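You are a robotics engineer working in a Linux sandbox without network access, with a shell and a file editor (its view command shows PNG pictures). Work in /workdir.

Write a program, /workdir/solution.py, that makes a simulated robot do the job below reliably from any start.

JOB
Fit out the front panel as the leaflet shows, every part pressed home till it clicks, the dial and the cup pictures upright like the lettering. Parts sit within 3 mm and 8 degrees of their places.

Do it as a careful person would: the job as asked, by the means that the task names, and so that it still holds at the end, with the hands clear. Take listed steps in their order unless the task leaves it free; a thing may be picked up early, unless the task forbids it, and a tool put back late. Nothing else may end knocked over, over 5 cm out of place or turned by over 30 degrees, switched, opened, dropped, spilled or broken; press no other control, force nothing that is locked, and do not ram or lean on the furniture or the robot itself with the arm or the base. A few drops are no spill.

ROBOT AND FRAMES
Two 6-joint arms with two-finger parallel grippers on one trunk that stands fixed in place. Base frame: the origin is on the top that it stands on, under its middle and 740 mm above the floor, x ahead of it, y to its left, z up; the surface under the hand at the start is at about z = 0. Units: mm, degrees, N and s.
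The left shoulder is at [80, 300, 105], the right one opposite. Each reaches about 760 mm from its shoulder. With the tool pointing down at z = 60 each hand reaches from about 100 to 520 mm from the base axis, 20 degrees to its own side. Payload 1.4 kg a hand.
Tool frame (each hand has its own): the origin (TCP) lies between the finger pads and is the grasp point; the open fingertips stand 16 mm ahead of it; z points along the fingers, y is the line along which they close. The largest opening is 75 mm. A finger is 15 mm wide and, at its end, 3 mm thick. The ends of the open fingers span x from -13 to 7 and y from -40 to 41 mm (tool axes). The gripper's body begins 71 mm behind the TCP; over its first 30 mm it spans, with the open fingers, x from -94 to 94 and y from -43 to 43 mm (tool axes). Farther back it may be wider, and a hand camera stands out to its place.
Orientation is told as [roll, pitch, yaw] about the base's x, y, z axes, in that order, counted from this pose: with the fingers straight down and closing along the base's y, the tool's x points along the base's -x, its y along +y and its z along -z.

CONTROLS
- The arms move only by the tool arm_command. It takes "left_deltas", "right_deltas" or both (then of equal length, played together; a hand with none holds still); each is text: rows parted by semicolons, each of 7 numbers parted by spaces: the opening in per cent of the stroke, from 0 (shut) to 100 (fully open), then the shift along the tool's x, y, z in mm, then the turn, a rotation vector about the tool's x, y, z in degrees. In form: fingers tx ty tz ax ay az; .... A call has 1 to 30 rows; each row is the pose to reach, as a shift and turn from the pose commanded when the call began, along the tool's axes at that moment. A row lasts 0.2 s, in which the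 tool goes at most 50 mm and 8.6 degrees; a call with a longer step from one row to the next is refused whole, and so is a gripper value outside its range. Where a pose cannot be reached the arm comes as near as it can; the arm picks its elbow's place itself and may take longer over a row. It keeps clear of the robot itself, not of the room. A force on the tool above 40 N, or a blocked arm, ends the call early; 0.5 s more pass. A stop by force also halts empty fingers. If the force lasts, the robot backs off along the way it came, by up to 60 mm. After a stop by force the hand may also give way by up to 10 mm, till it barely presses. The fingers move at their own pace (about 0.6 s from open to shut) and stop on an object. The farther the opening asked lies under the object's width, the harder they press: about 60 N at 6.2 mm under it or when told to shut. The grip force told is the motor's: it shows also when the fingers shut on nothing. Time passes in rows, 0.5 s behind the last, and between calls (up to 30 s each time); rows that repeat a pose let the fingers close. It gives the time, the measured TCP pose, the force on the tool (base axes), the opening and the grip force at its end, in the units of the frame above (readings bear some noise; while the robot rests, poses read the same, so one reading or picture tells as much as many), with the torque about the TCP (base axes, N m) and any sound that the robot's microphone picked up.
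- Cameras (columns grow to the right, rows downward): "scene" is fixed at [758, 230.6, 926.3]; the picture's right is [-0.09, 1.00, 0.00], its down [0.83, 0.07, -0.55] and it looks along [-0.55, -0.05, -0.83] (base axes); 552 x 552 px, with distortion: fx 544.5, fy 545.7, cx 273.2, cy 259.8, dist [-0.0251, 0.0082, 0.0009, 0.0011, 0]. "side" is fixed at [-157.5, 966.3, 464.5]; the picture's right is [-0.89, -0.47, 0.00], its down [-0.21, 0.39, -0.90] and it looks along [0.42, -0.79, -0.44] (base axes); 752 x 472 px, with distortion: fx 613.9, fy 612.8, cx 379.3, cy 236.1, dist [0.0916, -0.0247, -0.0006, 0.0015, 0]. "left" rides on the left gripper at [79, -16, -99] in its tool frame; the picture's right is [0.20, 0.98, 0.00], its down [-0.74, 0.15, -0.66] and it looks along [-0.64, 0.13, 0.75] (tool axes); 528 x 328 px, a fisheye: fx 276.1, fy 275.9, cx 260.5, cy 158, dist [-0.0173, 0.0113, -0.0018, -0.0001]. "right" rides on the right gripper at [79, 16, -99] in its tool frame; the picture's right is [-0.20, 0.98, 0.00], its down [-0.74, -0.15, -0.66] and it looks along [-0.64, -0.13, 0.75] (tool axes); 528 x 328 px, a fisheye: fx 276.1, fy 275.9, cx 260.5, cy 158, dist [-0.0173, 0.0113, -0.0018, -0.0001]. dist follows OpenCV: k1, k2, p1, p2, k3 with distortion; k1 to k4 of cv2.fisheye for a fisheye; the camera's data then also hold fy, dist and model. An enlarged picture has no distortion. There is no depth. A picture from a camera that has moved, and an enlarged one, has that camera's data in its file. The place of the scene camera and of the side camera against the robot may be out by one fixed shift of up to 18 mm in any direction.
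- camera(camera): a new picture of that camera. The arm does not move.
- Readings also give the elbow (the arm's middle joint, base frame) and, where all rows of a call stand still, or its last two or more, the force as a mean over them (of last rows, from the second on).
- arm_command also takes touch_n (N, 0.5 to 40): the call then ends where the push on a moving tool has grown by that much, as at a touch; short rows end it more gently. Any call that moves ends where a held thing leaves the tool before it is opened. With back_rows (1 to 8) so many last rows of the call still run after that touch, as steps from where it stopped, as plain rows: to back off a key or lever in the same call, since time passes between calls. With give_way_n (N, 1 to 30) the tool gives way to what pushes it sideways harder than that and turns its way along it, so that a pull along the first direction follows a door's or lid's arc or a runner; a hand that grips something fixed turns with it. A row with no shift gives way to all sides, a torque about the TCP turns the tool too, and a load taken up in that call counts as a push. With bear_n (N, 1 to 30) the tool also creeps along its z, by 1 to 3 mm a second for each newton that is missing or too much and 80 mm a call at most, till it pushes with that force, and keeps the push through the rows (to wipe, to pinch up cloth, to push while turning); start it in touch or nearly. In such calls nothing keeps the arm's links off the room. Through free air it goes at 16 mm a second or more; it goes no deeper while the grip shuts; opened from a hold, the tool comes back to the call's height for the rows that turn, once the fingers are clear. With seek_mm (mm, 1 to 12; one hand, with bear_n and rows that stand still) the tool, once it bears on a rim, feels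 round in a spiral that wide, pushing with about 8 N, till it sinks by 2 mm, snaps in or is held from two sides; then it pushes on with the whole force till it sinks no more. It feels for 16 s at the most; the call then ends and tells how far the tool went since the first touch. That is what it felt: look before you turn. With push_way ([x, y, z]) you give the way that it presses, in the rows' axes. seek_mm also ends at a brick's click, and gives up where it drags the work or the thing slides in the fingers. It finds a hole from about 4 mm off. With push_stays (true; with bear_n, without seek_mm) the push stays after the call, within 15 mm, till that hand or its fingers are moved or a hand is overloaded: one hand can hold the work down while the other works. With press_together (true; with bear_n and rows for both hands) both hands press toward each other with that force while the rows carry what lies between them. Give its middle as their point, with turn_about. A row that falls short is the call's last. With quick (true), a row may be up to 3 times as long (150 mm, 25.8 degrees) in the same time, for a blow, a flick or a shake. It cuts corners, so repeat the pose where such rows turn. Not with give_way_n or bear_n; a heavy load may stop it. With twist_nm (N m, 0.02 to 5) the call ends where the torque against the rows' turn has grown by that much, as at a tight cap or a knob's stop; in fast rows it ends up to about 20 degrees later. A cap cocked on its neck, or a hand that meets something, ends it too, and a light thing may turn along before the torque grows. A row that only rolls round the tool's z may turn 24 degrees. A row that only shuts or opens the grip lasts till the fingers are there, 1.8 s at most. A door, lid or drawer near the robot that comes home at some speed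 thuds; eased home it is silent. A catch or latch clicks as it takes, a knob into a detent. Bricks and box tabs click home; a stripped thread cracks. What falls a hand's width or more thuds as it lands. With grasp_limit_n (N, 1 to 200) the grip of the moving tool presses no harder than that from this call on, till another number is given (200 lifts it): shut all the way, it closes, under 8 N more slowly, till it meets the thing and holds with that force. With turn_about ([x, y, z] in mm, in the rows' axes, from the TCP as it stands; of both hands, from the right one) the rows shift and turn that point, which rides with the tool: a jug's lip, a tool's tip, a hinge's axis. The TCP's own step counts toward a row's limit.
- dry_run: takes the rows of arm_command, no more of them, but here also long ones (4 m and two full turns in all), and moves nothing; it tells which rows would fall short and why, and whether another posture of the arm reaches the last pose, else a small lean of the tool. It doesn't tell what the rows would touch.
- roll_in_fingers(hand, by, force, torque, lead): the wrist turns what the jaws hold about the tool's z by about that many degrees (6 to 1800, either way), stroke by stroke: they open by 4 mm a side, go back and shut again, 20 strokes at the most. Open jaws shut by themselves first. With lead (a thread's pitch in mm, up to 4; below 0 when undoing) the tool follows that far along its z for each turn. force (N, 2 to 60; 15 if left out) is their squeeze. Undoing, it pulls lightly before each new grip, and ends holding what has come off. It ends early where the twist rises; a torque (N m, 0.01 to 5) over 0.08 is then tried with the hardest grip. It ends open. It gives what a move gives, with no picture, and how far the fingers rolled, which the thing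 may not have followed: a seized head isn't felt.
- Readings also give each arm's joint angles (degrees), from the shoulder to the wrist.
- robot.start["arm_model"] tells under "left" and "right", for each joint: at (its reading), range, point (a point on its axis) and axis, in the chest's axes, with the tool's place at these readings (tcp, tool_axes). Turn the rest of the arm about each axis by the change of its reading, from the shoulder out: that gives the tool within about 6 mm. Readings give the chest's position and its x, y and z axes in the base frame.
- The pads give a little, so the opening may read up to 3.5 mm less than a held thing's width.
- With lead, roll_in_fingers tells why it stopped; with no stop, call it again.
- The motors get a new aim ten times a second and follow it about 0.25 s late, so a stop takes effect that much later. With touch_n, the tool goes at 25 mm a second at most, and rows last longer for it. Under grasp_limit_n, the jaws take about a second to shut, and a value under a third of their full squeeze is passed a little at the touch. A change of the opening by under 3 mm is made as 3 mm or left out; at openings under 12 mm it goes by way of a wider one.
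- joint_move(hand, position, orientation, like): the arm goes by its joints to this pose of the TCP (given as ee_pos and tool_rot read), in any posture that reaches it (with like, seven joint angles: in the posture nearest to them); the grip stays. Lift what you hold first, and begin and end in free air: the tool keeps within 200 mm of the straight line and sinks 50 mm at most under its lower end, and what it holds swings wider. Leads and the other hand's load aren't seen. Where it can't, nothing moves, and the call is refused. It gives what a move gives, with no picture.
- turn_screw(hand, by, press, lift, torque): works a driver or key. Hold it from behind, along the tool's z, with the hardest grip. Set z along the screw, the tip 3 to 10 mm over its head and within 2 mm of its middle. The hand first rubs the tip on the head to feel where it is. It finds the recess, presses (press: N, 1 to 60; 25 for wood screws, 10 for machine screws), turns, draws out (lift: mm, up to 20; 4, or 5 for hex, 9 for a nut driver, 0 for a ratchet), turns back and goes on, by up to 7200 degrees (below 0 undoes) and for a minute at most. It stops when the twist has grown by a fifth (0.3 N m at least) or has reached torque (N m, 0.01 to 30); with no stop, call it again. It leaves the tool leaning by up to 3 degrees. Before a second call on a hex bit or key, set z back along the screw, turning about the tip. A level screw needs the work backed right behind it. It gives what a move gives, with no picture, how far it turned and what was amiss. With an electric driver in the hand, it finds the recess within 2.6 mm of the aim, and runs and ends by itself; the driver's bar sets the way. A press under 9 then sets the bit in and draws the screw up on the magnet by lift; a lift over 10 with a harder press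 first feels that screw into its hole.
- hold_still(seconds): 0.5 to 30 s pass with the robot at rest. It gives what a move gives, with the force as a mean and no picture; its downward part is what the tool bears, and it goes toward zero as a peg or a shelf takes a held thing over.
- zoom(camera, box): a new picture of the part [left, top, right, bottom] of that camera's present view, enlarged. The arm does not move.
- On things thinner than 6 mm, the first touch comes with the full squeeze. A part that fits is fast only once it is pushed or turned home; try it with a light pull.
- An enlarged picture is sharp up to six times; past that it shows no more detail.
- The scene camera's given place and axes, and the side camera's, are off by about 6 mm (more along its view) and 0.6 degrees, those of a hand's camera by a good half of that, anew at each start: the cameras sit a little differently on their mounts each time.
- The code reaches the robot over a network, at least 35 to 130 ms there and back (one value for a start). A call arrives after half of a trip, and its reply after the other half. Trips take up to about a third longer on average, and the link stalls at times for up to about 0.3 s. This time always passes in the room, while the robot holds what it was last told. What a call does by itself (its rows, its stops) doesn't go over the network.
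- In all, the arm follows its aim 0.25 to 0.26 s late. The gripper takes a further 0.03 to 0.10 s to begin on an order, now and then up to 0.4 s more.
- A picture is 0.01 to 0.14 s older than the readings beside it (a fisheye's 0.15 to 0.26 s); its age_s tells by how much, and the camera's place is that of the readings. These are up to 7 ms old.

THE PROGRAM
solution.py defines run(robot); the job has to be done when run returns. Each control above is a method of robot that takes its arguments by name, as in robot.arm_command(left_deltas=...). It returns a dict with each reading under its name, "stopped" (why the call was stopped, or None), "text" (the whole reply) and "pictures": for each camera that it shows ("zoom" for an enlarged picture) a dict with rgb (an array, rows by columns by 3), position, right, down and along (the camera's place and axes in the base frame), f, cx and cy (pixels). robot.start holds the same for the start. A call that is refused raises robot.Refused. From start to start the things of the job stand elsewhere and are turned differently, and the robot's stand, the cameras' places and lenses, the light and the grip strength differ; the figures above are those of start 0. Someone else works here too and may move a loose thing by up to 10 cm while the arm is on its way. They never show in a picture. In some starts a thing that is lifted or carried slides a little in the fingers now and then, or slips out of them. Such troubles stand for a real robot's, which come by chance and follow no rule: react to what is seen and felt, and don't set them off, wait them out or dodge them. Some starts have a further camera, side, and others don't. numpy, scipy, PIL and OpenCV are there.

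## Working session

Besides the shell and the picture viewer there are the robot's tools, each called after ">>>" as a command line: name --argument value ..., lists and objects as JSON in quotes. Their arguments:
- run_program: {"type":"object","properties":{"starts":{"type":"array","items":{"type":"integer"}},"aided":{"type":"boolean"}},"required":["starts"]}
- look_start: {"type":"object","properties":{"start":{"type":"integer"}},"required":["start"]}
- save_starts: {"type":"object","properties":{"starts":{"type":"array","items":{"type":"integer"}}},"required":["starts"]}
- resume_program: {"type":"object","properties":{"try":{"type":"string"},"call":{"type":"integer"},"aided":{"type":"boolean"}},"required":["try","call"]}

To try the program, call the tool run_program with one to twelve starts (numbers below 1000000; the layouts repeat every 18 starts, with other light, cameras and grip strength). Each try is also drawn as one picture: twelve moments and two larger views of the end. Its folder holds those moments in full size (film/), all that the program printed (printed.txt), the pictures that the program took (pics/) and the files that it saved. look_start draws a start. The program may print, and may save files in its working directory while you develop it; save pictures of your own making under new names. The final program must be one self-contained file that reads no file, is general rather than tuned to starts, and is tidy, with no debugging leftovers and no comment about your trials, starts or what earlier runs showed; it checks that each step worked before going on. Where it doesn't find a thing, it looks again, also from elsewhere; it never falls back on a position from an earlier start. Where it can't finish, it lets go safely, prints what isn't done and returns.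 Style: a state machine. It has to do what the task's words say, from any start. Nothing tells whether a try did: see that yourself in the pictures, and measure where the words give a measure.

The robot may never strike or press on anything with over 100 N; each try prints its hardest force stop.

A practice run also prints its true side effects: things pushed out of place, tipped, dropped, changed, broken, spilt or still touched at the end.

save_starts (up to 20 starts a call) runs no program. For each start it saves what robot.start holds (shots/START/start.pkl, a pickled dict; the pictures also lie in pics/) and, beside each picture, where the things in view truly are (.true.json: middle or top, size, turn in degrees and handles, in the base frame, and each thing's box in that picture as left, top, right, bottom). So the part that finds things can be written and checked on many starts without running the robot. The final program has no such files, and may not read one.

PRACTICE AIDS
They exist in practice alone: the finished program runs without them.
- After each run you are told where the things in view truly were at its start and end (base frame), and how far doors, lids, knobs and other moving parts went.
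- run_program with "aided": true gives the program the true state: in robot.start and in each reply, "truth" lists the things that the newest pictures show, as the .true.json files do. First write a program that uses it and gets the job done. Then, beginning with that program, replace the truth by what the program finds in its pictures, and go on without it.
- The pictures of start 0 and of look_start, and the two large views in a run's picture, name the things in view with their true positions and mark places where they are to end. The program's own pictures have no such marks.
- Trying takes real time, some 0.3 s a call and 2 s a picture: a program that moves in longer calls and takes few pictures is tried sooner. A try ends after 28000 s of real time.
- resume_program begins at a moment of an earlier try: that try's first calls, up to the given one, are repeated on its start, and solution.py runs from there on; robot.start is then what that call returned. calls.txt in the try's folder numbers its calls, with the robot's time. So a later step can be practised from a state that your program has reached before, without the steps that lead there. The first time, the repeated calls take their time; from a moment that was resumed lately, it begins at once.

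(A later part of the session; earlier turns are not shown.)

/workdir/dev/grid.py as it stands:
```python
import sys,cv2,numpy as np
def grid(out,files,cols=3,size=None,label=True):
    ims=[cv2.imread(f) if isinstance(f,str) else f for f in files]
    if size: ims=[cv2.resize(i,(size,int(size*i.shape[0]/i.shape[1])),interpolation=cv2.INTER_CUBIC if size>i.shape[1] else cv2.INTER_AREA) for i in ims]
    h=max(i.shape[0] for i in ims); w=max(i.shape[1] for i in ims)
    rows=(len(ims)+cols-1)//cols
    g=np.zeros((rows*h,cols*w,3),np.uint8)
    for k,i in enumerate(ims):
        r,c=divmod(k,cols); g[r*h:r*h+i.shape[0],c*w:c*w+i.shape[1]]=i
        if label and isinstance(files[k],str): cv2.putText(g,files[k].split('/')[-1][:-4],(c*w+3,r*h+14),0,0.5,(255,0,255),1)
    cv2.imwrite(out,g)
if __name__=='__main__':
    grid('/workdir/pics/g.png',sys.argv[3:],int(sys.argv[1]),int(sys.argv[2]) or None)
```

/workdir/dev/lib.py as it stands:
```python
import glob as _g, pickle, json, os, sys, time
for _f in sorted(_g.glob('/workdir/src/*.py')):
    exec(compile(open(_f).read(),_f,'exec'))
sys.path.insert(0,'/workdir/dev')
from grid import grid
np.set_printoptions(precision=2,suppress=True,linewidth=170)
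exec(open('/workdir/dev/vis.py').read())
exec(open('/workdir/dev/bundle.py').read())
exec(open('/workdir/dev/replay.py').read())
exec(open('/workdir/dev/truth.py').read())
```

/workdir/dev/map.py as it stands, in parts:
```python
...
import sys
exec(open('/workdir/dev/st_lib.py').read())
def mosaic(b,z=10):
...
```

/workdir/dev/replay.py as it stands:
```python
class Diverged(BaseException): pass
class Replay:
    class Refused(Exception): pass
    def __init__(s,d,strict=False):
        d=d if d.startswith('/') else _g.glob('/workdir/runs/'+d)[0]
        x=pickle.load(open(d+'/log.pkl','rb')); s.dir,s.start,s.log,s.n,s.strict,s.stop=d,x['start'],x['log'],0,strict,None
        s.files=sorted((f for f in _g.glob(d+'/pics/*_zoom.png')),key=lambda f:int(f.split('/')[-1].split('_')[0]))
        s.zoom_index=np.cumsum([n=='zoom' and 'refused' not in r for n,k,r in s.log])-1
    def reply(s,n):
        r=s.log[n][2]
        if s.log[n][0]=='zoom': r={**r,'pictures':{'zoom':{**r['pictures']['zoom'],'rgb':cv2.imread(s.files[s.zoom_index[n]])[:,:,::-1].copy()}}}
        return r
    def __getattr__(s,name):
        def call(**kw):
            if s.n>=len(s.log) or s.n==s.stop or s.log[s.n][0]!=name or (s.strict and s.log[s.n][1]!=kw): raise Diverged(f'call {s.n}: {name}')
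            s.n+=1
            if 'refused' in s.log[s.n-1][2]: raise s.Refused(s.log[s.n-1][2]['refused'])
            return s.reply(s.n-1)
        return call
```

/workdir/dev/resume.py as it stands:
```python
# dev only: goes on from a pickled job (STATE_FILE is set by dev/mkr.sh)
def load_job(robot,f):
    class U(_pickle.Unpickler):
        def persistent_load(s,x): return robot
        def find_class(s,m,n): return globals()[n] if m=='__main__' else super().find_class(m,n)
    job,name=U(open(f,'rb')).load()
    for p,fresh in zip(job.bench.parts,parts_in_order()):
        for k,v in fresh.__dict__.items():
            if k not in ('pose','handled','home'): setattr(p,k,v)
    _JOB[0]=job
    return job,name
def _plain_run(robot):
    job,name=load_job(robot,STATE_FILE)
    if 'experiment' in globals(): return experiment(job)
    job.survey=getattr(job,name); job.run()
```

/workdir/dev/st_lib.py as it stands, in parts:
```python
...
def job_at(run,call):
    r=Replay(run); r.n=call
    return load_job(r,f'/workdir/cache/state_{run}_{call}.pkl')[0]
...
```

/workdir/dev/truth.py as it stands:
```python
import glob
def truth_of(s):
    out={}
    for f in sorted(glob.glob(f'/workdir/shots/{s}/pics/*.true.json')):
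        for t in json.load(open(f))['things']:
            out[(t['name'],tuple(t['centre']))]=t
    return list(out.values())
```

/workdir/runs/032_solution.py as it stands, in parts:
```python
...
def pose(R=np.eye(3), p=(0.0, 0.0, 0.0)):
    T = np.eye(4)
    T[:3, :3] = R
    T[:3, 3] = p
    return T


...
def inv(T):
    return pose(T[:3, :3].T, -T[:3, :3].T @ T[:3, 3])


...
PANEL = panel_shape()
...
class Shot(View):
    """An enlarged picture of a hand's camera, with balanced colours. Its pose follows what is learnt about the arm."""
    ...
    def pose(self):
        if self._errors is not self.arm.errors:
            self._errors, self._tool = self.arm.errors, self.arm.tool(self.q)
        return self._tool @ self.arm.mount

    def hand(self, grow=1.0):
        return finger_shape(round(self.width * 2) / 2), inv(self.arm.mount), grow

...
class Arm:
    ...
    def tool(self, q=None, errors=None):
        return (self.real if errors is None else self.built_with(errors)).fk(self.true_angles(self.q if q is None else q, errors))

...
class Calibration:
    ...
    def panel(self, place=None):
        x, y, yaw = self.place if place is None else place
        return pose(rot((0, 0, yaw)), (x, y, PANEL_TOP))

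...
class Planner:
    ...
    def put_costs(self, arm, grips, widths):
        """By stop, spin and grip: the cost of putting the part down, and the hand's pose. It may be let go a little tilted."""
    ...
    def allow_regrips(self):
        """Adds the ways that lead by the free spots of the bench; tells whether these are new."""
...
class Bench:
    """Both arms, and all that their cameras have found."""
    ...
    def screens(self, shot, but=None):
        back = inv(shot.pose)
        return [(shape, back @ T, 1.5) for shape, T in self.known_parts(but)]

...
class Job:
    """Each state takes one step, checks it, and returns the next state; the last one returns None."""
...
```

View /workdir/pics/g.png

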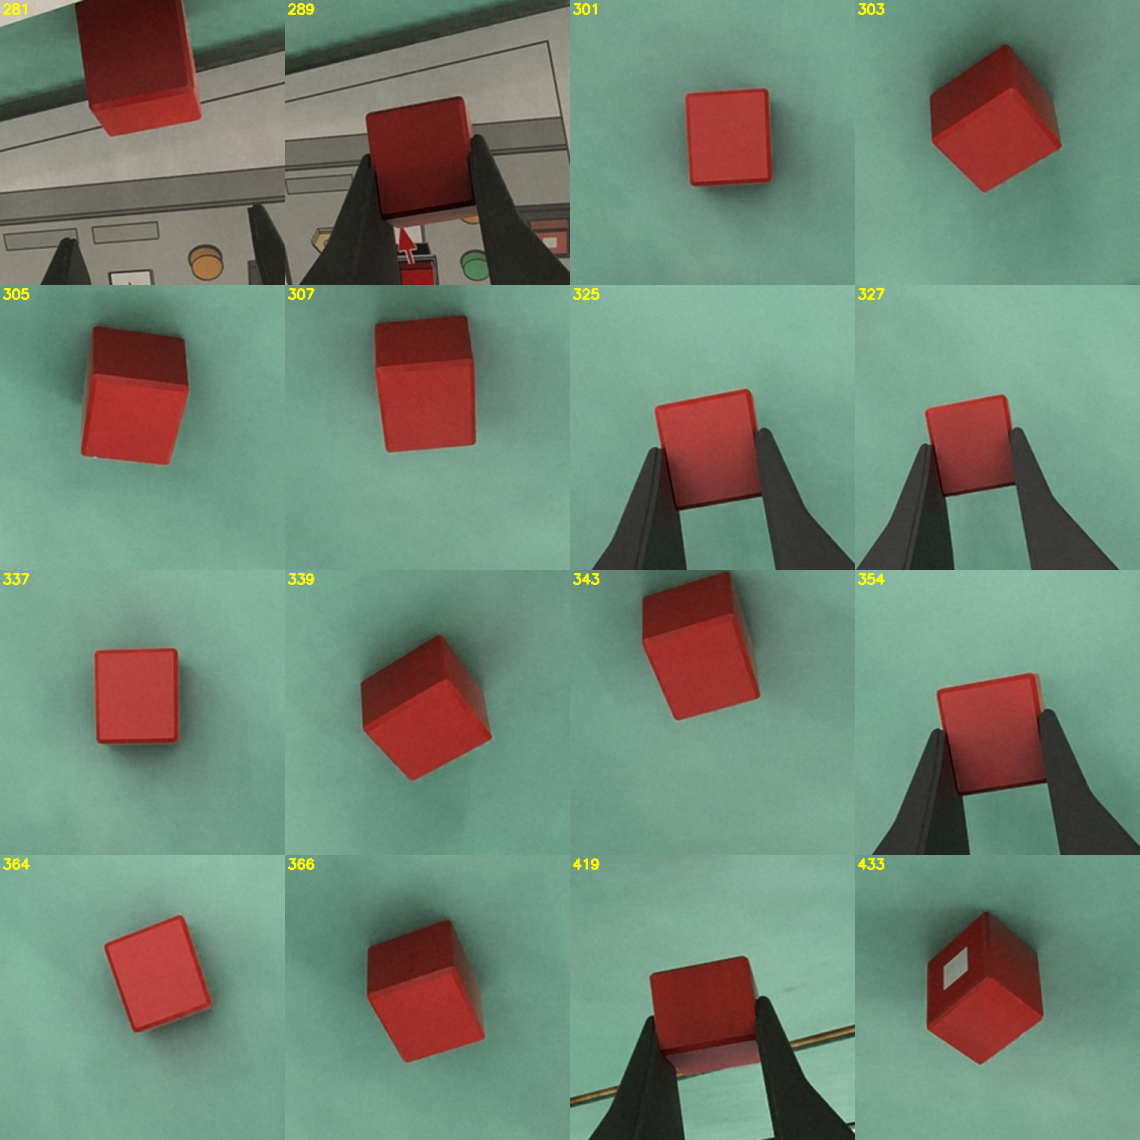

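```bash
cd /workdir && cat src/j_plan.py && cat dev/st_lib.py dev/state.py
```

```text
# --------------------------------------------------------------------------- planning
LIFT = 35.0
PICK_SPARE, SEAT_SPARE = 14.0, 6.0
REGRIP_COST = 14.0


def shortfall(value, enough, scale):
    return (np.maximum(0.0, enough - value) / scale) ** 2


def tilt_of(T):
    return np.degrees(np.arccos(np.clip(-T[..., 2, 2], -1, 1)))


def alike(hands, other):
    return np.einsum("...ij,ij", hands[..., :3, :3], other[:3, :3]) > 2.93


def joint_room(arm, T):
    q = arm.real.ik(T)
    return q, arm.kin.slack(q - arm.errors[:6])


def strain(arm, terrain, T, widths, spare, rise=0.0, lift=LIFT):
    """The cost of having the hand at each pose, or rise mm over it, with the lift above it; and how far it could sink from there."""
    shape = T.shape[:-2]
    T, widths = T.reshape(-1, 4, 4), np.broadcast_to(widths, shape).ravel()
    cost, gap = np.full(len(T), np.inf), np.zeros(len(T))
    k = np.nonzero((T[:, 2, 2] < -0.45) & (np.abs(T[:, 2, 1]) < 0.55))[0]
    (q, room), (above, room_above) = joint_room(arm, T[k]), joint_room(arm, raised(T[k], lift))
    room = np.minimum(room, room_above + 1)
    k, q, above, room = (x[room > 3] for x in (k, q, above, room))
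    if len(k):
        wide = np.minimum(OPEN, widths[k] + spare)
        tips, walls, body = hand_gaps(arm, terrain, q, widths[k], wide)
        own = np.minimum(body_gap(arm, q, wide), body_gap(arm, above, wide))
        fair = (shortfall(room, 14, 4) + shortfall(body + rise, 16, 5) + 4 * (walls + rise < 0) + shortfall(tips + rise, 3, 2)
                + shortfall(own, 22, 4) + (tilt_of(T[k]) / 25) ** 2 + (T[k, 2, 1] / 0.17) ** 2)
        cost[k], gap[k] = np.where((tips + rise > 0.3) & (body + rise > 2) & (own > 0), fair, np.inf), np.minimum(tips, body - 3)
    return cost.reshape(shape), gap.reshape(shape)


class Planner:
    """Chooses grips, and where a part is put down between two grips, so that it ends on its seat at the least cost.

    tried: the arms and poses of the hand with which it has been at its seat before; each such try makes the like cost more.
    KNACKS are ways to take a part in a tight place, each with its cost: the hand rolled, held higher, or opened less.
    """
    KNACKS = sorted(((roll / 8) ** 2 + rise ** 2 / 2 + (PICK_SPARE - spare) * 0.8, roll, rise, spare)
                    for roll in (0, -15, 15, -30, 30) for rise in (0, 2, 4) for spare in (PICK_SPARE, 7))

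    def __init__(self, part, seat, terrains, spots, tried):
        self.part, self.seat, self.terrains, self.spots, self.tried = part, seat, terrains, spots, tried
        self.onward = {arm: self.seat_costs(arm, part.grips, part.widths)[0].min(0) for arm in terrains}
        self.stops = self.stop_values = None

    def seat_costs(self, arm, grips, widths):
        """By the part's spin and by grip: the cost of seating it, and the height over the seat at which it is let go."""
        T = (self.seat @ self.part.turns)[:, None] @ grips
        cost, gap = strain(arm, self.terrains[arm], T, widths, SEAT_SPARE, self.part.loose, self.part.entry + 22)
        eye = (T @ arm.mount)[..., :3, 3] - self.seat[:3, 3]
        cost += shortfall(eye[..., 2], 85, 35) + 60 * self.part.pictured * (eye[..., 2] < 0.47 * np.linalg.norm(eye, axis=-1))
        cost += sum(4 * alike(T, hand) for other, hand in self.tried if other is arm)
        return cost + 2.0 * (gap < 1) + 0.5 * (tilt_of(T) / 25) ** 2, np.clip(1.5 - gap, 0, self.part.loose)

    def pick_costs(self, arm, poses):
        """By pose, spin and grip: the cost of taking the part up."""
        T = (poses[:, None] @ self.part.turns)[:, :, None] @ self.part.grips
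        return strain(arm, self.terrains[arm], T, self.part.widths, PICK_SPARE)[0] + self.part.awkward

    def put_costs(self, arm, grips, widths):
        """By stop, spin and grip: the cost of putting the part down, and the hand's pose. It may be let go a little tilted."""
        rests = (self.stops[:, None] @ self.part.turns)[:, :, None]
        T = rests @ grips
        pitch = np.degrees(np.arctan2(T[..., 2, 0], -T[..., 2, 2]))
        eased = np.round(np.sign(pitch) * np.clip(np.abs(pitch) - 34, 0, self.part.drop_tilt) / 5) * 5
        for a in np.unique(eased[eased != 0]):
            T[eased == a] = T[eased == a] @ shift(2, 0, 14) @ turn(0, -a, 0) @ shift(-2, 0, -14)
            T[eased == a, 2, 3] += self.part.shape.radius * 0.01 * abs(a)
        return strain(arm, self.terrains[arm], T, widths, PICK_SPARE)[0] + 0.3 * np.abs(eased), T

    def allow_regrips(self):
        """Adds the ways that lead by the free spots of the bench; tells whether these are new."""
        if self.stops is not None or not len(self.spots):
            return False
        part = self.part
        plain = len(part.pinches) * len(part.spins) > 12 and not part.pictured
        self.stops = np.array([part.resting(up, yaw, spot) for spot in self.spots for up in part.rests
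                               for yaw in range(0, 360, 360 if plain and abs(up[2]) > 0.99 else 30)])
        picks = {arm: self.pick_costs(arm, self.stops).min(1) for arm in self.terrains}
        puts = {arm: self.put_costs(arm, part.grips, part.widths)[0].min(1) for arm in self.terrains}
        for _ in range(4):
            self.stop_values = REGRIP_COST + np.min([(picks[arm] + self.onward[arm]).min(1) for arm in self.terrains], 0)
            for arm in self.terrains:
                self.onward[arm] = np.minimum(self.onward[arm], (puts[arm] + self.stop_values[:, None]).min(0))
        return True

    def pick(self, T, shunned=(), hand=None):
        """The arm, the hand's pose and its opening for taking the part up from pose T; None if there is no way.

        Poses like the shunned ones cost more, and those like the given pose of the hand less.
        """
        best = self._pick(T, self.KNACKS[:1], shunned, hand)
        if best[0] > 10:
            best = self._pick(T, self.KNACKS, shunned, hand)
        if best[0] > REGRIP_COST + 6 and self.allow_regrips():
            best = self._pick(T, self.KNACKS, shunned, hand)
        return best[1]

    def _pick(self, T, knacks, shunned, hand):
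        """A part that seems sunk into what it lies on shows that the hand is so much higher than it is thought to be."""
        best, plain, pts = (np.inf, None), (T @ self.part.turns)[:, None] @ self.part.grips, apply(T, self.part.shape.verts)
        for extra, roll, rise, spare in knacks:
            if extra >= best[0]:
                break
            hands, widths = raised(plain @ turn(0, 0, roll), rise), self.part.widths + abs(roll) / 6
            for arm, terrain in self.terrains.items():
                sunk = np.clip(min(terrain.height(pts).min(), BOARD_TOP) - pts[:, 2].min(), 0, 6)
                cost = strain(arm, terrain, hands, widths, spare, sunk)[0] + self.onward[arm] + self.part.awkward + extra
                favour = 0 if hand is None else 3 * alike(hands, hand)
                cost += sum(12 * alike(hands, failed) for other, failed in shunned if other is arm) - favour
                s, g = np.unravel_index(cost.argmin(), cost.shape)
                best = min(best, (cost[s, g], (arm, hands[s, g], min(OPEN, widths[g] + spare))), key=lambda x: x[0])
        return best

    def carry(self, arm, grip, width, may_seat=True):
        """For a part that is held: ("seat", the hand's pose, the height of letting go), ("stop", the hand's pose, 0) or None."""
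        cost, release = (x[:, 0] for x in self.seat_costs(arm, grip[None], width))
        cost, s = cost + (0 if may_seat else np.inf), cost.argmin()
        if cost[s] > REGRIP_COST + 8:
            self.allow_regrips()
        if self.stops is not None:
            put, hands = self.put_costs(arm, grip[None], width)
            far = np.linalg.norm(self.stops[:, :3, 3] - arm.tool()[:3, 3], axis=1)
            total = put[..., 0] + np.minimum(self.stop_values, 500)[:, None] + far[:, None] / 300
            k = np.unravel_index(total.argmin(), total.shape)
            if total[k] < cost[s]:
                return "stop", hands[k][0], 0.0
        return ("seat", self.seat @ self.part.turns[s] @ grip, float(release[s])) if np.isfinite(cost[s]) else None


PRESS_POSES = np.array([pose(rot((0, 0, yaw)) @ TOOL_DOWN @ rot((lean, tilt, 0))) @ shift(*-FINGERTIP)
                        for yaw in range(0, 360, 10) for tilt in range(-36, 37, 6) for lean in (-15, 0, 15)])


def pressing_pose(arm, terrain, point):
    """The cost and the pose of the best way to press on a point with the shut fingers."""
    T = shift(*point) @ PRESS_POSES
    change = np.linalg.norm(T[:, :3, :3] - arm.tool()[:3, :3], axis=(1, 2))
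    cost = strain(arm, terrain, T, 0.0, 2.0)[0] + (tilt_of(T) / 12) ** 2 + change / 2
    return float(cost.min()), T[cost.argmin()]


VIEW_POSES = np.array([pose(rot((0, 0, yaw)) @ TOOL_DOWN @ rot((0, tilt, 0))) @ shift(-5, 0, -back)
                       for yaw in range(0, 360, 15) for tilt in range(-45, 31, 15) for back in (65, 100, 150, 220)])


def viewpoint(arm, terrain, point, facing=None, used=()):
    """The cost and the pose of the best view of a point, toward a face of it if given, and away from the eyes already used."""
    T = shift(*point) @ VIEW_POSES
    q, room = joint_room(arm, T)
    T, q, room = T[room > 4], q[room > 4], room[room > 4]
    if not len(T):
        return np.inf, None
    tips, _, body = hand_gaps(arm, terrain, q, OPEN, OPEN)
    clear = np.minimum.reduce([tips, body, body_gap(arm, q, OPEN)])
    sight = (T @ arm.mount)[:, :3, 3] - point
    far = np.linalg.norm(sight, axis=1)
    way = sight / far[:, None]
    line = point + way[:, None] * np.arange(30, 150, 8.0)[:, None]
    cost = (shortfall(room, 10, 4) + shortfall(clear, 40, 8) + ((far - 180) / 50) ** 2 + np.abs(q - arm.q).max(1) / 90
            + 20 * (line[..., 2] < terrain.height(line, 5)).any(1) + 1e4 * ((clear < 15) | (q[:, 0] * arm.side < -110)))
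    cost += shortfall(way[:, 2], 0.85, 0.12) if facing is None else shortfall(way @ facing, 0.75, 0.1) + shortfall(way[:, 2], 0.6, 0.1)
    for eye in used:
        cost += shortfall(np.linalg.norm(way - unit(eye - point), axis=1), 0.6, 0.15)
    return float(cost.min()), T[cost.argmin()]


def tucked(azimuth, roll=0.0):
    return np.array([azimuth, -14.0, 92.0, 92.0, 0.0, roll])


def route(arm, terrain, start, goal, load):
    """Angles to pass on the way from the start to the goal angles, well clear of everything; None if there is no such way.
    load: the middle, in the tool's frame, of a part that is held."""
    def lifted(q, dz):
        up = arm.angles_for(raised(arm.tool(q), dz))
        return [up] if dz and arm.kin.slack(up) > 1 else []

    def cost(way):
        corners = [start] + way + [goal]
        legs = [np.linspace(a, b, 2 + int((np.abs(b - a) / [2, 2, 2, 4, 4, 6]).max())) for a, b in zip(corners, corners[1:])]
        q = np.vstack(legs) + bent
        T, wide = arm.real.fk(q), max(arm.width, arm.opening)
        _, walls, body = hand_gaps(arm, terrain, q, arm.width, wide)
        gaps = [walls, body, body_gap(arm, q, wide), terrain.ball_gap(apply_each(T, (0, 0, 5)), 10) + 5]
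        gap = np.min(gaps + ([] if load is None else [terrain.ball_gap(apply_each(T, load), 20)]), 0)
        travel = np.concatenate([[0], np.cumsum(np.linalg.norm(np.diff(T[:, :3, 3], axis=0), axis=1))])

        def wanted(clearance, enough):
            return np.minimum(enough, np.minimum(clearance[0] + 0.3 * travel, clearance[-1] + 0.3 * (travel[-1] - travel)))
        if (gap < np.minimum(wanted(gap, 22) - 12, 6)).any():
            return np.inf
        tight, low = shortfall(gap, wanted(gap, 22), 3).max(), shortfall(T[:, 2, 3], wanted(T[:, 2, 3], 80), 12).max()
        return len(q) / 10 + travel[-1] / 150 + tight + low
    middle = (start + goal) / 2
    bent = arm.true_angles(middle) - middle
    ways = [lifted(start, a) + lifted(goal, b) for a, b in ((0, 0), (30, 0), (0, 30), (30, 30), (60, 30), (30, 60), (70, 70))]
    ways += [lifted(start, a) + via + lifted(goal, a) for a in (0, 35) for via in (
        [tucked(middle[0], middle[5])],
        [tucked(start[0], start[5]), tucked(goal[0], goal[5])],
        [tucked(start[0], goal[5]), tucked(goal[0], goal[5])],
        [tucked(start[0], start[5]), tucked(goal[0], start[5]), tucked(goal[0], goal[5])])]
    best, chance = min(((cost(way), way) for way in ways), key=lambda x: x[0]), np.random.default_rng(0)
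    for k in range(400):
        if best[0] < 25 + k / 4:
            break
        vias = [start + (goal - start) * share * chance.uniform(0.5, 1.3, 6)
                + chance.normal([0, -12, 0, 0, 0, 0], [20, 10, 18, 18, 15, 15]) for share in ((0.5,), (0.15, 0.85))[k % 2]]
        if all(arm.kin.slack(via) > 3 for via in vias):
            way = lifted(start, chance.choice([0, 25])) + vias + lifted(goal, chance.choice([0, 25]))
            best = min(best, (cost(way), way), key=lambda x: x[0])
    return best[1] + [goal] if np.isfinite(best[0]) else None
# offline work on a pickled job: J=job_at('020_start7',163)
exec(open('/workdir/dev/lib.py').read())
import pickle as _pickle
_JOB=[None]
exec(open('/workdir/dev/resume.py').read())
def job_at(run,call):
    r=Replay(run); r.n=call
    return load_job(r,f'/workdir/cache/state_{run}_{call}.pkl')[0]
def shot_at(J,call):
    """the zoom whose reply made the call count reach `call`"""
    r=J.robot; n=call-1
    while r.log[n][0]!='zoom': n-=1
    for k in range(max(0,n-6),n):
        if r.log[k][0]!='zoom' and 'refused' not in r.log[k][2]:
            for a in J.bench.arms: a.take(r.log[k][2])
    r.n=n; kw=r.log[n][1]
    return J.bench.arms[kw['camera']=='right'].zoom(kw['box'])
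# state.py RUN CALL:STATE ... : replays runs/NNN_solution.py and pickles the job at those state boundaries -> cache/state_RUN_CALL.pkl
import sys,glob as _g,pickle
_run_name=sys.argv[1]; _wanted={(int(a.split(':')[0]),a.split(':')[1]) for a in sys.argv[2:]}
exec(compile(open(f'/workdir/runs/{_run_name[:3]}_solution.py').read(),'sol','exec'))
exec(open('/workdir/dev/replay.py').read())
_PICS[0]=False
class _P(pickle.Pickler):
    def persistent_id(s,o): return 'robot' if o is robot else None
def _gs(s): return {k:({} if k=='_blurred' else v) for k,v in s.__dict__.items() if k!='image'}
Shot.__getstate__=_gs
robot=Replay(_run_name,True); job=Job(robot); _JOB[0]=job; state=job.survey
while _wanted:
    key=(robot.n,state.__name__)
    if key in _wanted:
        _wanted.remove(key); _P(open(f'/workdir/cache/state_{_run_name}_{robot.n}.pkl','wb')).dump((job,key[1])); print('saved',key,flush=True)
        if not _wanted: break
    try: state=state()
    except (Blocked,robot.Refused): state=job.recover
```

```bash
cd /workdir && time python3 dev/state.py 032_start135 289:carry 320:grasp 325:carry 354:carry 419:carry 2>&1 | tail -6; cat > dev/x_flip.py <<'E'
exec(open('/workdir/dev/st_lib.py').read())
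np.set_printoptions(precision=1,suppress=True,linewidth=170)
for call in (289,325,354,419):
    J=job_at('032_start135',call); P=J.planner; arm=J.arm; hold=J.hold
    P.allow_regrips()
    grip=inv(hold.local)
    print(call,'part z now',hold.pose[:3,2],'tool pitch',np.degrees(np.arctan2(arm.tool()[2,0],-arm.tool()[2,2])).round(),'local',hold.local[:3,3],'grip z in part',grip[:3,2].round(2))
    put,hands=P.put_costs(arm,grip[None],hold.width)
    ups=np.round(P.stops[:,2,:3]).astype(int)
    for u in np.unique(ups,axis=0):
        k=np.nonzero((ups==u).all(1))[0]
        tot=put[k,:,0]+P.stop_values[k,None]
        i,s=np.unravel_index(tot.argmin(),tot.shape); H=hands[k[i],s,0]
        print('   up',u,'put',put[k[i],s,0].round(1),'value',P.stop_values[k[i]].round(1),'pitch',np.degrees(np.arctan2(H[2,0],-H[2,2])).round(),H[:3,3], 'least put',put[k].min().round(1))
E
python3 dev/x_flip.py
```

```text
saved (289, 'carry')
saved (320, 'grasp')
saved (325, 'carry')
saved (354, 'carry')
saved (419, 'carry')
289 part z now [-1.   0.2  0. ] tool pitch -42.0 local [ 1.9 -0.3 15.9] grip z in part [-0.7  0.  -0.7]
   up [-1  0  0] put 4.8 value 37.0 pitch -33.0 [ 205.6 -489.6   26.6] least put 4.8
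   up [ 0 -1  0] put inf value 37.4 pitch 31.0 [300.9 329.5  10. ] least put inf
   up [ 0  0 -1] put inf value 60.8 pitch -118.0 [273.4 320.    4.7] least put inf
   up [0 0 1] put 6.2 value 14.0 pitch 32.0 [ 270.6 -530.9   23.1] least put 6.2
   up [0 1 0] put inf value 38.2 pitch -134.0 [302.6 313.8  12.3] least put inf
   up [1 0 0] put 4.8 value 37.0 pitch -33.0 [ 194.6 -496.1   26.6] least put 4.8
325 part z now [ 0.7  0.6 -0.4] tool pitch 32.0 local [ 0.4 -0.2 20.2] grip z in part [ 0.6 -0.   0.8]
   up [-1  0  0] put 10.9 value 37.1 pitch 39.0 [ 376.2 -528.2   27.8] least put 10.8
   up [ 0 -1  0] put inf value 37.4 pitch -140.0 [280.  302.1  11.9] least put inf
   up [ 0  0 -1] put 2.1 value 60.4 pitch -36.0 [ 201.5 -484.5   25.1] least put 2.1
   up [0 0 1] put inf value 14.3 pitch 129.0 [273.5 320.6  -3.6] least put inf
   up [0 1 0] put inf value 38.2 pitch 25.0 [276.5 336.6  10.4] least put inf
   up [1 0 0] put 10.9 value 37.1 pitch 39.0 [ 376.2 -528.2   27.8] least put 10.8
354 part z now [-0.6 -0.7 -0.4] tool pitch 32.0 local [ 0.2 -0.3 19.1] grip z in part [-0.6  0.   0.8]
   up [-1  0  0] put 12.8 value 37.2 pitch 40.0 [ 391.  -504.1   27.1] least put 12.8
   up [ 0 -1  0] put inf value 37.4 pitch 34.0 [299.8 304.8  10.8] least put inf
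   up [ 0  0 -1] put 1.9 value 60.4 pitch -35.0 [ 281.3 -512.7   24.3] least put 1.9
   up [0 0 1] put inf value 14.3 pitch 130.0 [301.8 319.9  -2.9] least put inf
   up [0 1 0] put inf value 38.2 pitch -126.0 [295.2 337.1  12.3] least put inf
   up [1 0 0] put 12.8 value 37.2 pitch 40.0 [ 391.  -504.1   27.1] least put 12.8
419 part z now [-0. -0. -1.] tool pitch -40.0 local [ 2.  -0.1 18.5] grip z in part [ 0.6 -0.   0.8]
   up [-1  0  0] put 7.8 value 37.2 pitch 36.0 [ 390.7 -504.4   26.2] least put 7.8
   up [ 0 -1  0] put inf value 37.4 pitch 137.0 [275.1 306.6  12.3] least put inf
   up [ 0  0 -1] put 3.3 value 60.4 pitch -34.0 [ 280.4 -514.3   25.5] least put 3.3
   up [0 0 1] put inf value 14.3 pitch 126.0 [275.1 320.   -2.5] least put inf
   up [0 1 0] put inf value 38.2 pitch -28.0 [278.  335.7   9.9] least put inf
   up [1 0 0] put 7.8 value 37.2 pitch 36.0 [ 390.7 -504.4   26.2] least put 7.8
real	2m41.569s
user	2m45.361s
sys	0m5.365s
```

```bash
cd /workdir && for r in 032_start135 029_start81; do echo $r; grep -n "red cap" runs/$r/debug.txt | grep -E "sight|again" | head -7 | cut -c1-170; dev/lg $r "again|hold|plan" 277 300 | cut -c1-150; done; cat dev/debug.py | sed -n 1,200p | grep -n "sight" | head; sed -n '/^class Window/,/^class Sighting/p' src/l_sight.py
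```

```text
032_start135
16:103   sight red cap [430.  72.  14.] s0.71 a0.90 q0.50 sh1.0 [438.9  71.5  10.3] up [1. 0. 0.] v13
17:106   sight red cap [438.9  71.5  10.3] s0.81 a0.88 q0.56 sh1.0 [436.6  68.7  10.7] up [ 1. -0. -0.] v14
18:111   sight red cap [436.6  68.7  10.7] s0.79 a0.86 q0.57 sh1.0 [438.3  69.    7.8] up [ 1. -0. -0.] v15
19:114   sight red cap [438.3  69.    7.8] s0.64 a0.87 q0.44 sh1.0 [437.8  67.6   7.1] up [ 1. -0.  0.] v16
178:301   sight red cap [ 382.8 -517.9   11.6] s0.77 a1.00 q0.54 sh1.0 [ 381.4 -523.    11. ] up [ 1. -0. -0.] v62
179:303   sight red cap [ 381.4 -523.    11. ] s0.61 a0.90 q0.44 sh1.0 [ 381.1 -518.9    7.9] up [ 0.  0. -1.] v63
180:305   sight red cap [ 381.1 -518.9    7.9] s0.55 a0.92 q0.40 sh1.0 [ 377.  -527.4    8.2] up [ 0.  0. -1.] v64
281 again [435.3 68.7 5. ] moved [-3. -0.4 -2.8 -0.3 -0.2 -0.8] v59
289 hold True s0.59 a0.70 q0.30 sh0.9 w 19.00 off [0.6 -0.3 -1.1 1.6 0.5 1. ] at [1.9 -0.3 15.9] v60
289 plan stop tilt 31.91 [378.6 -524.9 23.1] rel 0.00
291 hold True s0.53 a0.64 q0.26 sh0.9 w 19.00 off [0. 0. 0. 0. 0. 0.] at [1.9 -0.2 15.8] v61
029_start81
17:103   sight red cap [432.  72.  14.] s0.72 a0.86 q0.48 sh1.0 [436.8  67.7   7.1] up [ 1. -0.  0.] v14
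18:107   sight red cap [436.8  67.7   7.1] s0.85 a0.90 q0.63 sh1.0 [438.2  70.3   7.3] up [ 1. -0. -0.] v15
19:112   sight red cap [438.2  70.3   7.3] s0.87 a0.98 q0.60 sh1.0 [437.   70.5  11.4] up [1.  0.  0.1] v16
20:114   sight red cap [437.   70.5  11.4] s0.98 a0.96 q0.74 sh1.0 [434.6  66.7  10.6] up [ 1. -0. -0.] v17
176:280   sight red cap [434.6  66.7  10.6] s0.75 a0.98 q0.58 sh1.0 [433.8  70.6   8.2] up [ 0.  0. -1.] v63
179:282   sight red cap [434.6  66.7  10.6] s0.82 a0.96 q0.62 sh1.0 [433.6  69.3   8. ] up [ 0.  0. -1.] v65
180:284   sight red cap [433.6  69.3   8. ] s0.85 a0.90 q0.64 sh1.0 [437.3  68.8   7.1] up [ 1. -0. -0.] v66
280 again None v64
295 again None v70
35:def _sight(b,r,shot,part,point,reach):
36:    _say('  sight',part.name,point,_q(r),*([r.pose[:3,3],'up',r.pose[2,:3],_snap(shot,[(part.shape,r.local)],part.name+' '+_q(r))] if r else []))
37:_wrap(Bench,'sight',_sight)
38:_wrap(Bench,'sight_again',lambda b,r,shot,part:_say('  again',*(['None'] if r is None else [r[:3,3],'moved',offset_from(r,part.pose)]),_snap(shot,[(part.shape,inv(shot.pose)@(part.pose if r is None else r))],'again')))
39:_wrap(Bench,'sight_seated',lambda b,r,shot,part,seat,doubt:_say('  seated',_q(r),np.array(part.misfit(r.pose,seat)),(inv(seat)@r.pose)[:3,3],'clicks',b.clicks()-_JOB[0].clicks,_snap(shot,[(part.shape,r.local)],'seated '+_q(r))))
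43:    if not screens: _say('  hold',r,_q(h.sighting),'w',h.arm.width,'off',offset_from(h.local,h.expected),'at',h.local[:3,3],_snap(shot,[(h.part.shape,inv(h.arm.mount)@h.local)],'hold '+_q(h.sighting)))
52:        D=inv(j.part.seated(h.pose,j.seat)); t+=[_q(h.sighting),'foot',apply(inv(j.seat)@j.arm.tool(),h.foot)-EZ*j.part.shape.verts[:,2].min(),'rot',rotvec((D@h.pose)[:3,:3]),'at',h.local[:3,3]]
class Window:
    """A square cut from a picture around a point, as if seen head-on, with cells of even size at that point."""

    def __init__(self, shot, point, half, cell, screens):
        self.point, self.cell, self.n = point, cell, int(half / cell)
        self.axes = align(EZ, point)
        span = np.arange(-self.n, self.n + 1) * cell
        self.pts = point + span[:, None, None] * self.axes[:, 1] + span[:, None] * self.axes[:, 0]
        self.valid = shot.shows(self.pts, screens)
        self.rgb = shot.sample(shot.pixels(self.pts), 1 if cell * shot.f[0] / point[2] < 3 else 2)
        self.features, self._odds = colour_features(self.rgb), {}

    def background(self):
        return 0.06 + sum(self.like(tone) * cv2.blur(self.like(tone), (int(90 / self.cell),) * 2) for tone in ("mat", "steel", "black"))

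    def edges(self):
        slope = np.sqrt(sum((cv2.Sobel(self.rgb, -1, *d, scale=1 / 8) ** 2).sum(2) for d in ((1, 0), (0, 1))))
        return cv2.GaussianBlur((slope / (slope + 8) - 0.4) * self.valid, (0, 0), 0.7)

    def like(self, tone):
        return likeness(self.features, tone).astype(np.float32)

    def share(self, tone, mask):
        """How much of these cells has a tone; the brightest of them, which may show glare, needn't."""
        like, light = self.like(tone)[mask], self.rgb[mask].sum(1)
        return max(like.mean(), like[light <= np.quantile(light, 0.7)].mean())

    def odds(self, tone):
        """The log odds, in each cell, of a thing of this tone against the background."""
        if tone not in self._odds:
            like = 0.25 if TONE_NAMES[tone] == "chrome" else self.like(tone)
            self._odds[tone] = (np.log((0.06 + like) / self.background) * self.valid).astype(np.float32)
        return self._odds[tone]

    def paint(self, shape, T, half):
        """The tones that the shape shows at pose T, in the cells within half mm of the middle."""
        margin = max(0, self.n - int(half / self.cell) - 1)
        pts = self.pts[margin:len(self.pts) - margin, margin:len(self.pts) - margin]
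        return shape.paint(inv(T)[:3, 3], apply(inv(T), pts.reshape(-1, 3))).reshape(pts.shape[:2])

    def slide(self, shape, T):
        """The best score of the shape as it slides across the window, and the ray through its origin there."""
        tones = self.paint(shape, T, shape.radius + 2)
        rim = cv2.morphologyEx((tones + 1).astype(np.uint8), cv2.MORPH_GRADIENT, np.ones((3, 3))) > 0
        layers = [(self.odds(tone), tones == tone) for tone in np.unique(tones[tones >= 0])] + [(3 * self.edges, rim)]
        score = sum(cv2.matchTemplate(cells, mask.astype(np.float32), cv2.TM_CCORR) for cells, mask in layers)
        i, j = np.unravel_index(score.argmax(), score.shape)
        return float(score[i, j]) * self.cell ** 2, self.pts[i + len(tones) // 2, j + len(tones) // 2]


class Sighting:
```

```bash
cd /workdir && python3 dev/grid.py 4 300 runs/032_start135/v013.jpg runs/032_start135/v014.jpg runs/032_start135/v015.jpg runs/032_start135/v016.jpg runs/032_start135/v059.jpg runs/032_start135/v060.jpg runs/032_start135/v073.jpg runs/032_start135/v080.jpg; ls dev; cat dev/replay.py
```

```text
an_cal.py
an_err.py
arm0.py
build.py
bundle.py
cal_caps.py
cal_fing.py
cal_panel.py
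cal_panel2.py
cal_panel3.py
cal_parts.py
calls.py
collect.py
crop.py
data.py
debug.py
e1.py
ev_grasp.py
ev_ground.py
ev_miss.py
ev_plan.py
ev_q.py
ev_scale.py
ev_sight.py
ev_spots.py
ev_stock.py
ev_tones.py
ev_wrong.py
fit_body.py
grid.py
ins_table.py
lg
lib.py
map.py
mk.sh
mk_poses.py
mkr.sh
odd
pops.py
probe.py
record.py
replay.py
resume.py
same.py
st
st_lib.py
state.py
states.sh
sub.py
truth.py
vis.py
x1.py
x2.py
x20.py
x3.py
x30.py
x31.py
x32.py
x4.py
x40.py
x41.py
x42.py
x43.py
x5.py
x6.py
x7.py
x8.py
x9.py
x_flip.py
xlib.py
class Diverged(BaseException): pass
class Replay:
    class Refused(Exception): pass
    def __init__(s,d,strict=False):
        d=d if d.startswith('/') else _g.glob('/workdir/runs/'+d)[0]
        x=pickle.load(open(d+'/log.pkl','rb')); s.dir,s.start,s.log,s.n,s.strict,s.stop=d,x['start'],x['log'],0,strict,None
        s.files=sorted((f for f in _g.glob(d+'/pics/*_zoom.png')),key=lambda f:int(f.split('/')[-1].split('_')[0]))
        s.zoom_index=np.cumsum([n=='zoom' and 'refused' not in r for n,k,r in s.log])-1
    def reply(s,n):
        r=s.log[n][2]
        if s.log[n][0]=='zoom': r={**r,'pictures':{'zoom':{**r['pictures']['zoom'],'rgb':cv2.imread(s.files[s.zoom_index[n]])[:,:,::-1].copy()}}}
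        return r
    def __getattr__(s,name):
        def call(**kw):
            if s.n>=len(s.log) or s.n==s.stop or s.log[s.n][0]!=name or (s.strict and s.log[s.n][1]!=kw): raise Diverged(f'call {s.n}: {name}')
            s.n+=1
            if 'refused' in s.log[s.n-1][2]: raise s.Refused(s.log[s.n-1][2]['refused'])
            return s.reply(s.n-1)
        return call
```

View /workdir/pics/g.png

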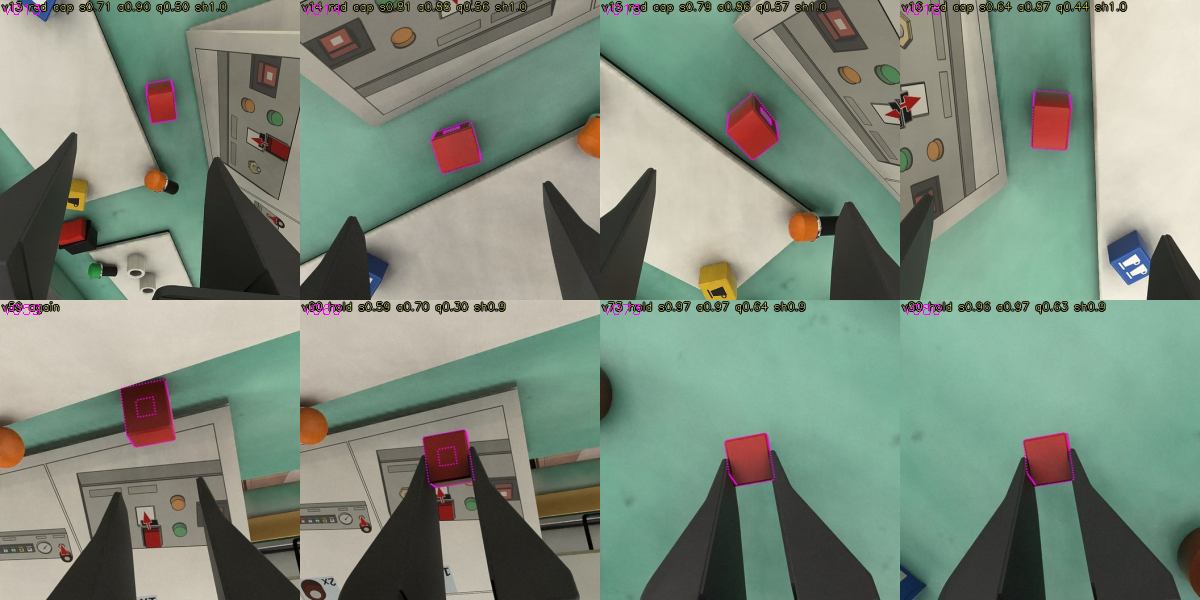

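```bash
cd /workdir; nproc; cat dev/lib.py | head -20; cat > dev/x_sure.py <<'E'
# x_sure.py RUN : replays a run and saves its make_sure episodes and its in-hand looks at caps -> cache/sure_RUN.pkl
import sys,glob as _g,pickle
_run_name=sys.argv[1]
exec(compile(open(f'/workdir/runs/{_run_name[:3]}_solution.py').read(),'sol','exec'))
exec(open('/workdir/dev/replay.py').read())
_PICS[0]=False
class _P(pickle.Pickler):
    def persistent_id(s,o): return 'robot' if o is robot else None
def _gs(s): return {k:({} if k=='_blurred' else v) for k,v in s.__dict__.items() if k!='image'}
Shot.__getstate__=_gs
robot=Replay(_run_name,True); job=Job(robot); _JOB[0]=job
EP=[]; CUR=[None]
def _scr(b,s): return [s.shot.hand(),*b.screens(s.shot,s.part),(PANEL,inv(s.shot.pose)@b.calibration.panel(),1)]
_ms,_si=Bench.make_sure,Bench.sight
def ms(b,s):
    CUR[0]=[(s.shot,s.pose,_scr(b,s))]; n=robot.n
    r=_ms(b,s); EP.append(dict(kind='sure',call=n,part=s.part.name,views=CUR[0],result=r)); CUR[0]=None
    return r
def si(b,shot,part,point,reach):
    s=_si(b,shot,part,point,reach)
    if CUR[0] is not None and s and s.good: CUR[0].append((s.shot,s.pose,_scr(b,s)))
    return s
Bench.make_sure,Bench.sight=ms,si
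state=job.survey
try:
    while state and not job.bench.parts[5].home:
        try: state=state()
        except (Blocked,robot.Refused): state=job.recover
except Diverged as e: print('diverged',e)
_P(open(f'/workdir/cache/sure_{_run_name}.pkl','wb')).dump(EP)
print(_run_name,[(e['call'],e['part'],len(e['views'])) for e in EP])
E
mkdir -p /tmp/xs && cd /tmp/xs && for r in 032_start135 029_start81 029_start82 032_start136 029_start97 029_start115 032_start133 027_start61 027_start79 026_start63 026_start64 030_start109; do echo $r; done | xargs -P 2 -I{} sh -c 'OMP_NUM_THREADS=1 python3 /workdir/dev/x_sure.py {} 2>&1 | tail -2'
```

```text
2
import glob as _g, pickle, json, os, sys, time
for _f in sorted(_g.glob('/workdir/src/*.py')):
    exec(compile(open(_f).read(),_f,'exec'))
sys.path.insert(0,'/workdir/dev')
from grid import grid
np.set_printoptions(precision=2,suppress=True,linewidth=170)
exec(open('/workdir/dev/vis.py').read())
exec(open('/workdir/dev/bundle.py').read())
exec(open('/workdir/dev/replay.py').read())
exec(open('/workdir/dev/truth.py').read())
029_start81 [(103, 'red cap', 4), (129, 'white cap', 2), (282, 'red cap', 4), (311, 'red cap', 2)]
032_start135 [(103, 'red cap', 4), (120, 'white cap', 2), (301, 'red cap', 4), (311, 'red cap', 4), (337, 'red cap', 4), (364, 'red cap', 4), (374, 'red cap', 4), (393, 'red cap', 4), (404, 'red cap', 4), (429, 'red cap', 3)]
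029_start82 [(112, 'white cap', 2), (129, 'white cap', 2)]
032_start136 []
029_start97 [(98, 'blue cap', 2), (144, 'white cap', 2), (154, 'white cap', 3), (162, 'white cap', 1)]
029_start115 [(100, 'blue cap', 2)]
032_start133 [(121, 'blue cap', 2), (151, 'white cap', 2)]
027_start79 [(102, 'blue cap', 2), (140, 'white cap', 3), (146, 'white cap', 4), (153, 'white cap', 3)]
Still running in the background as job /tmp/bash_jobs.1000/91c591c51128 (pid 7198).
```

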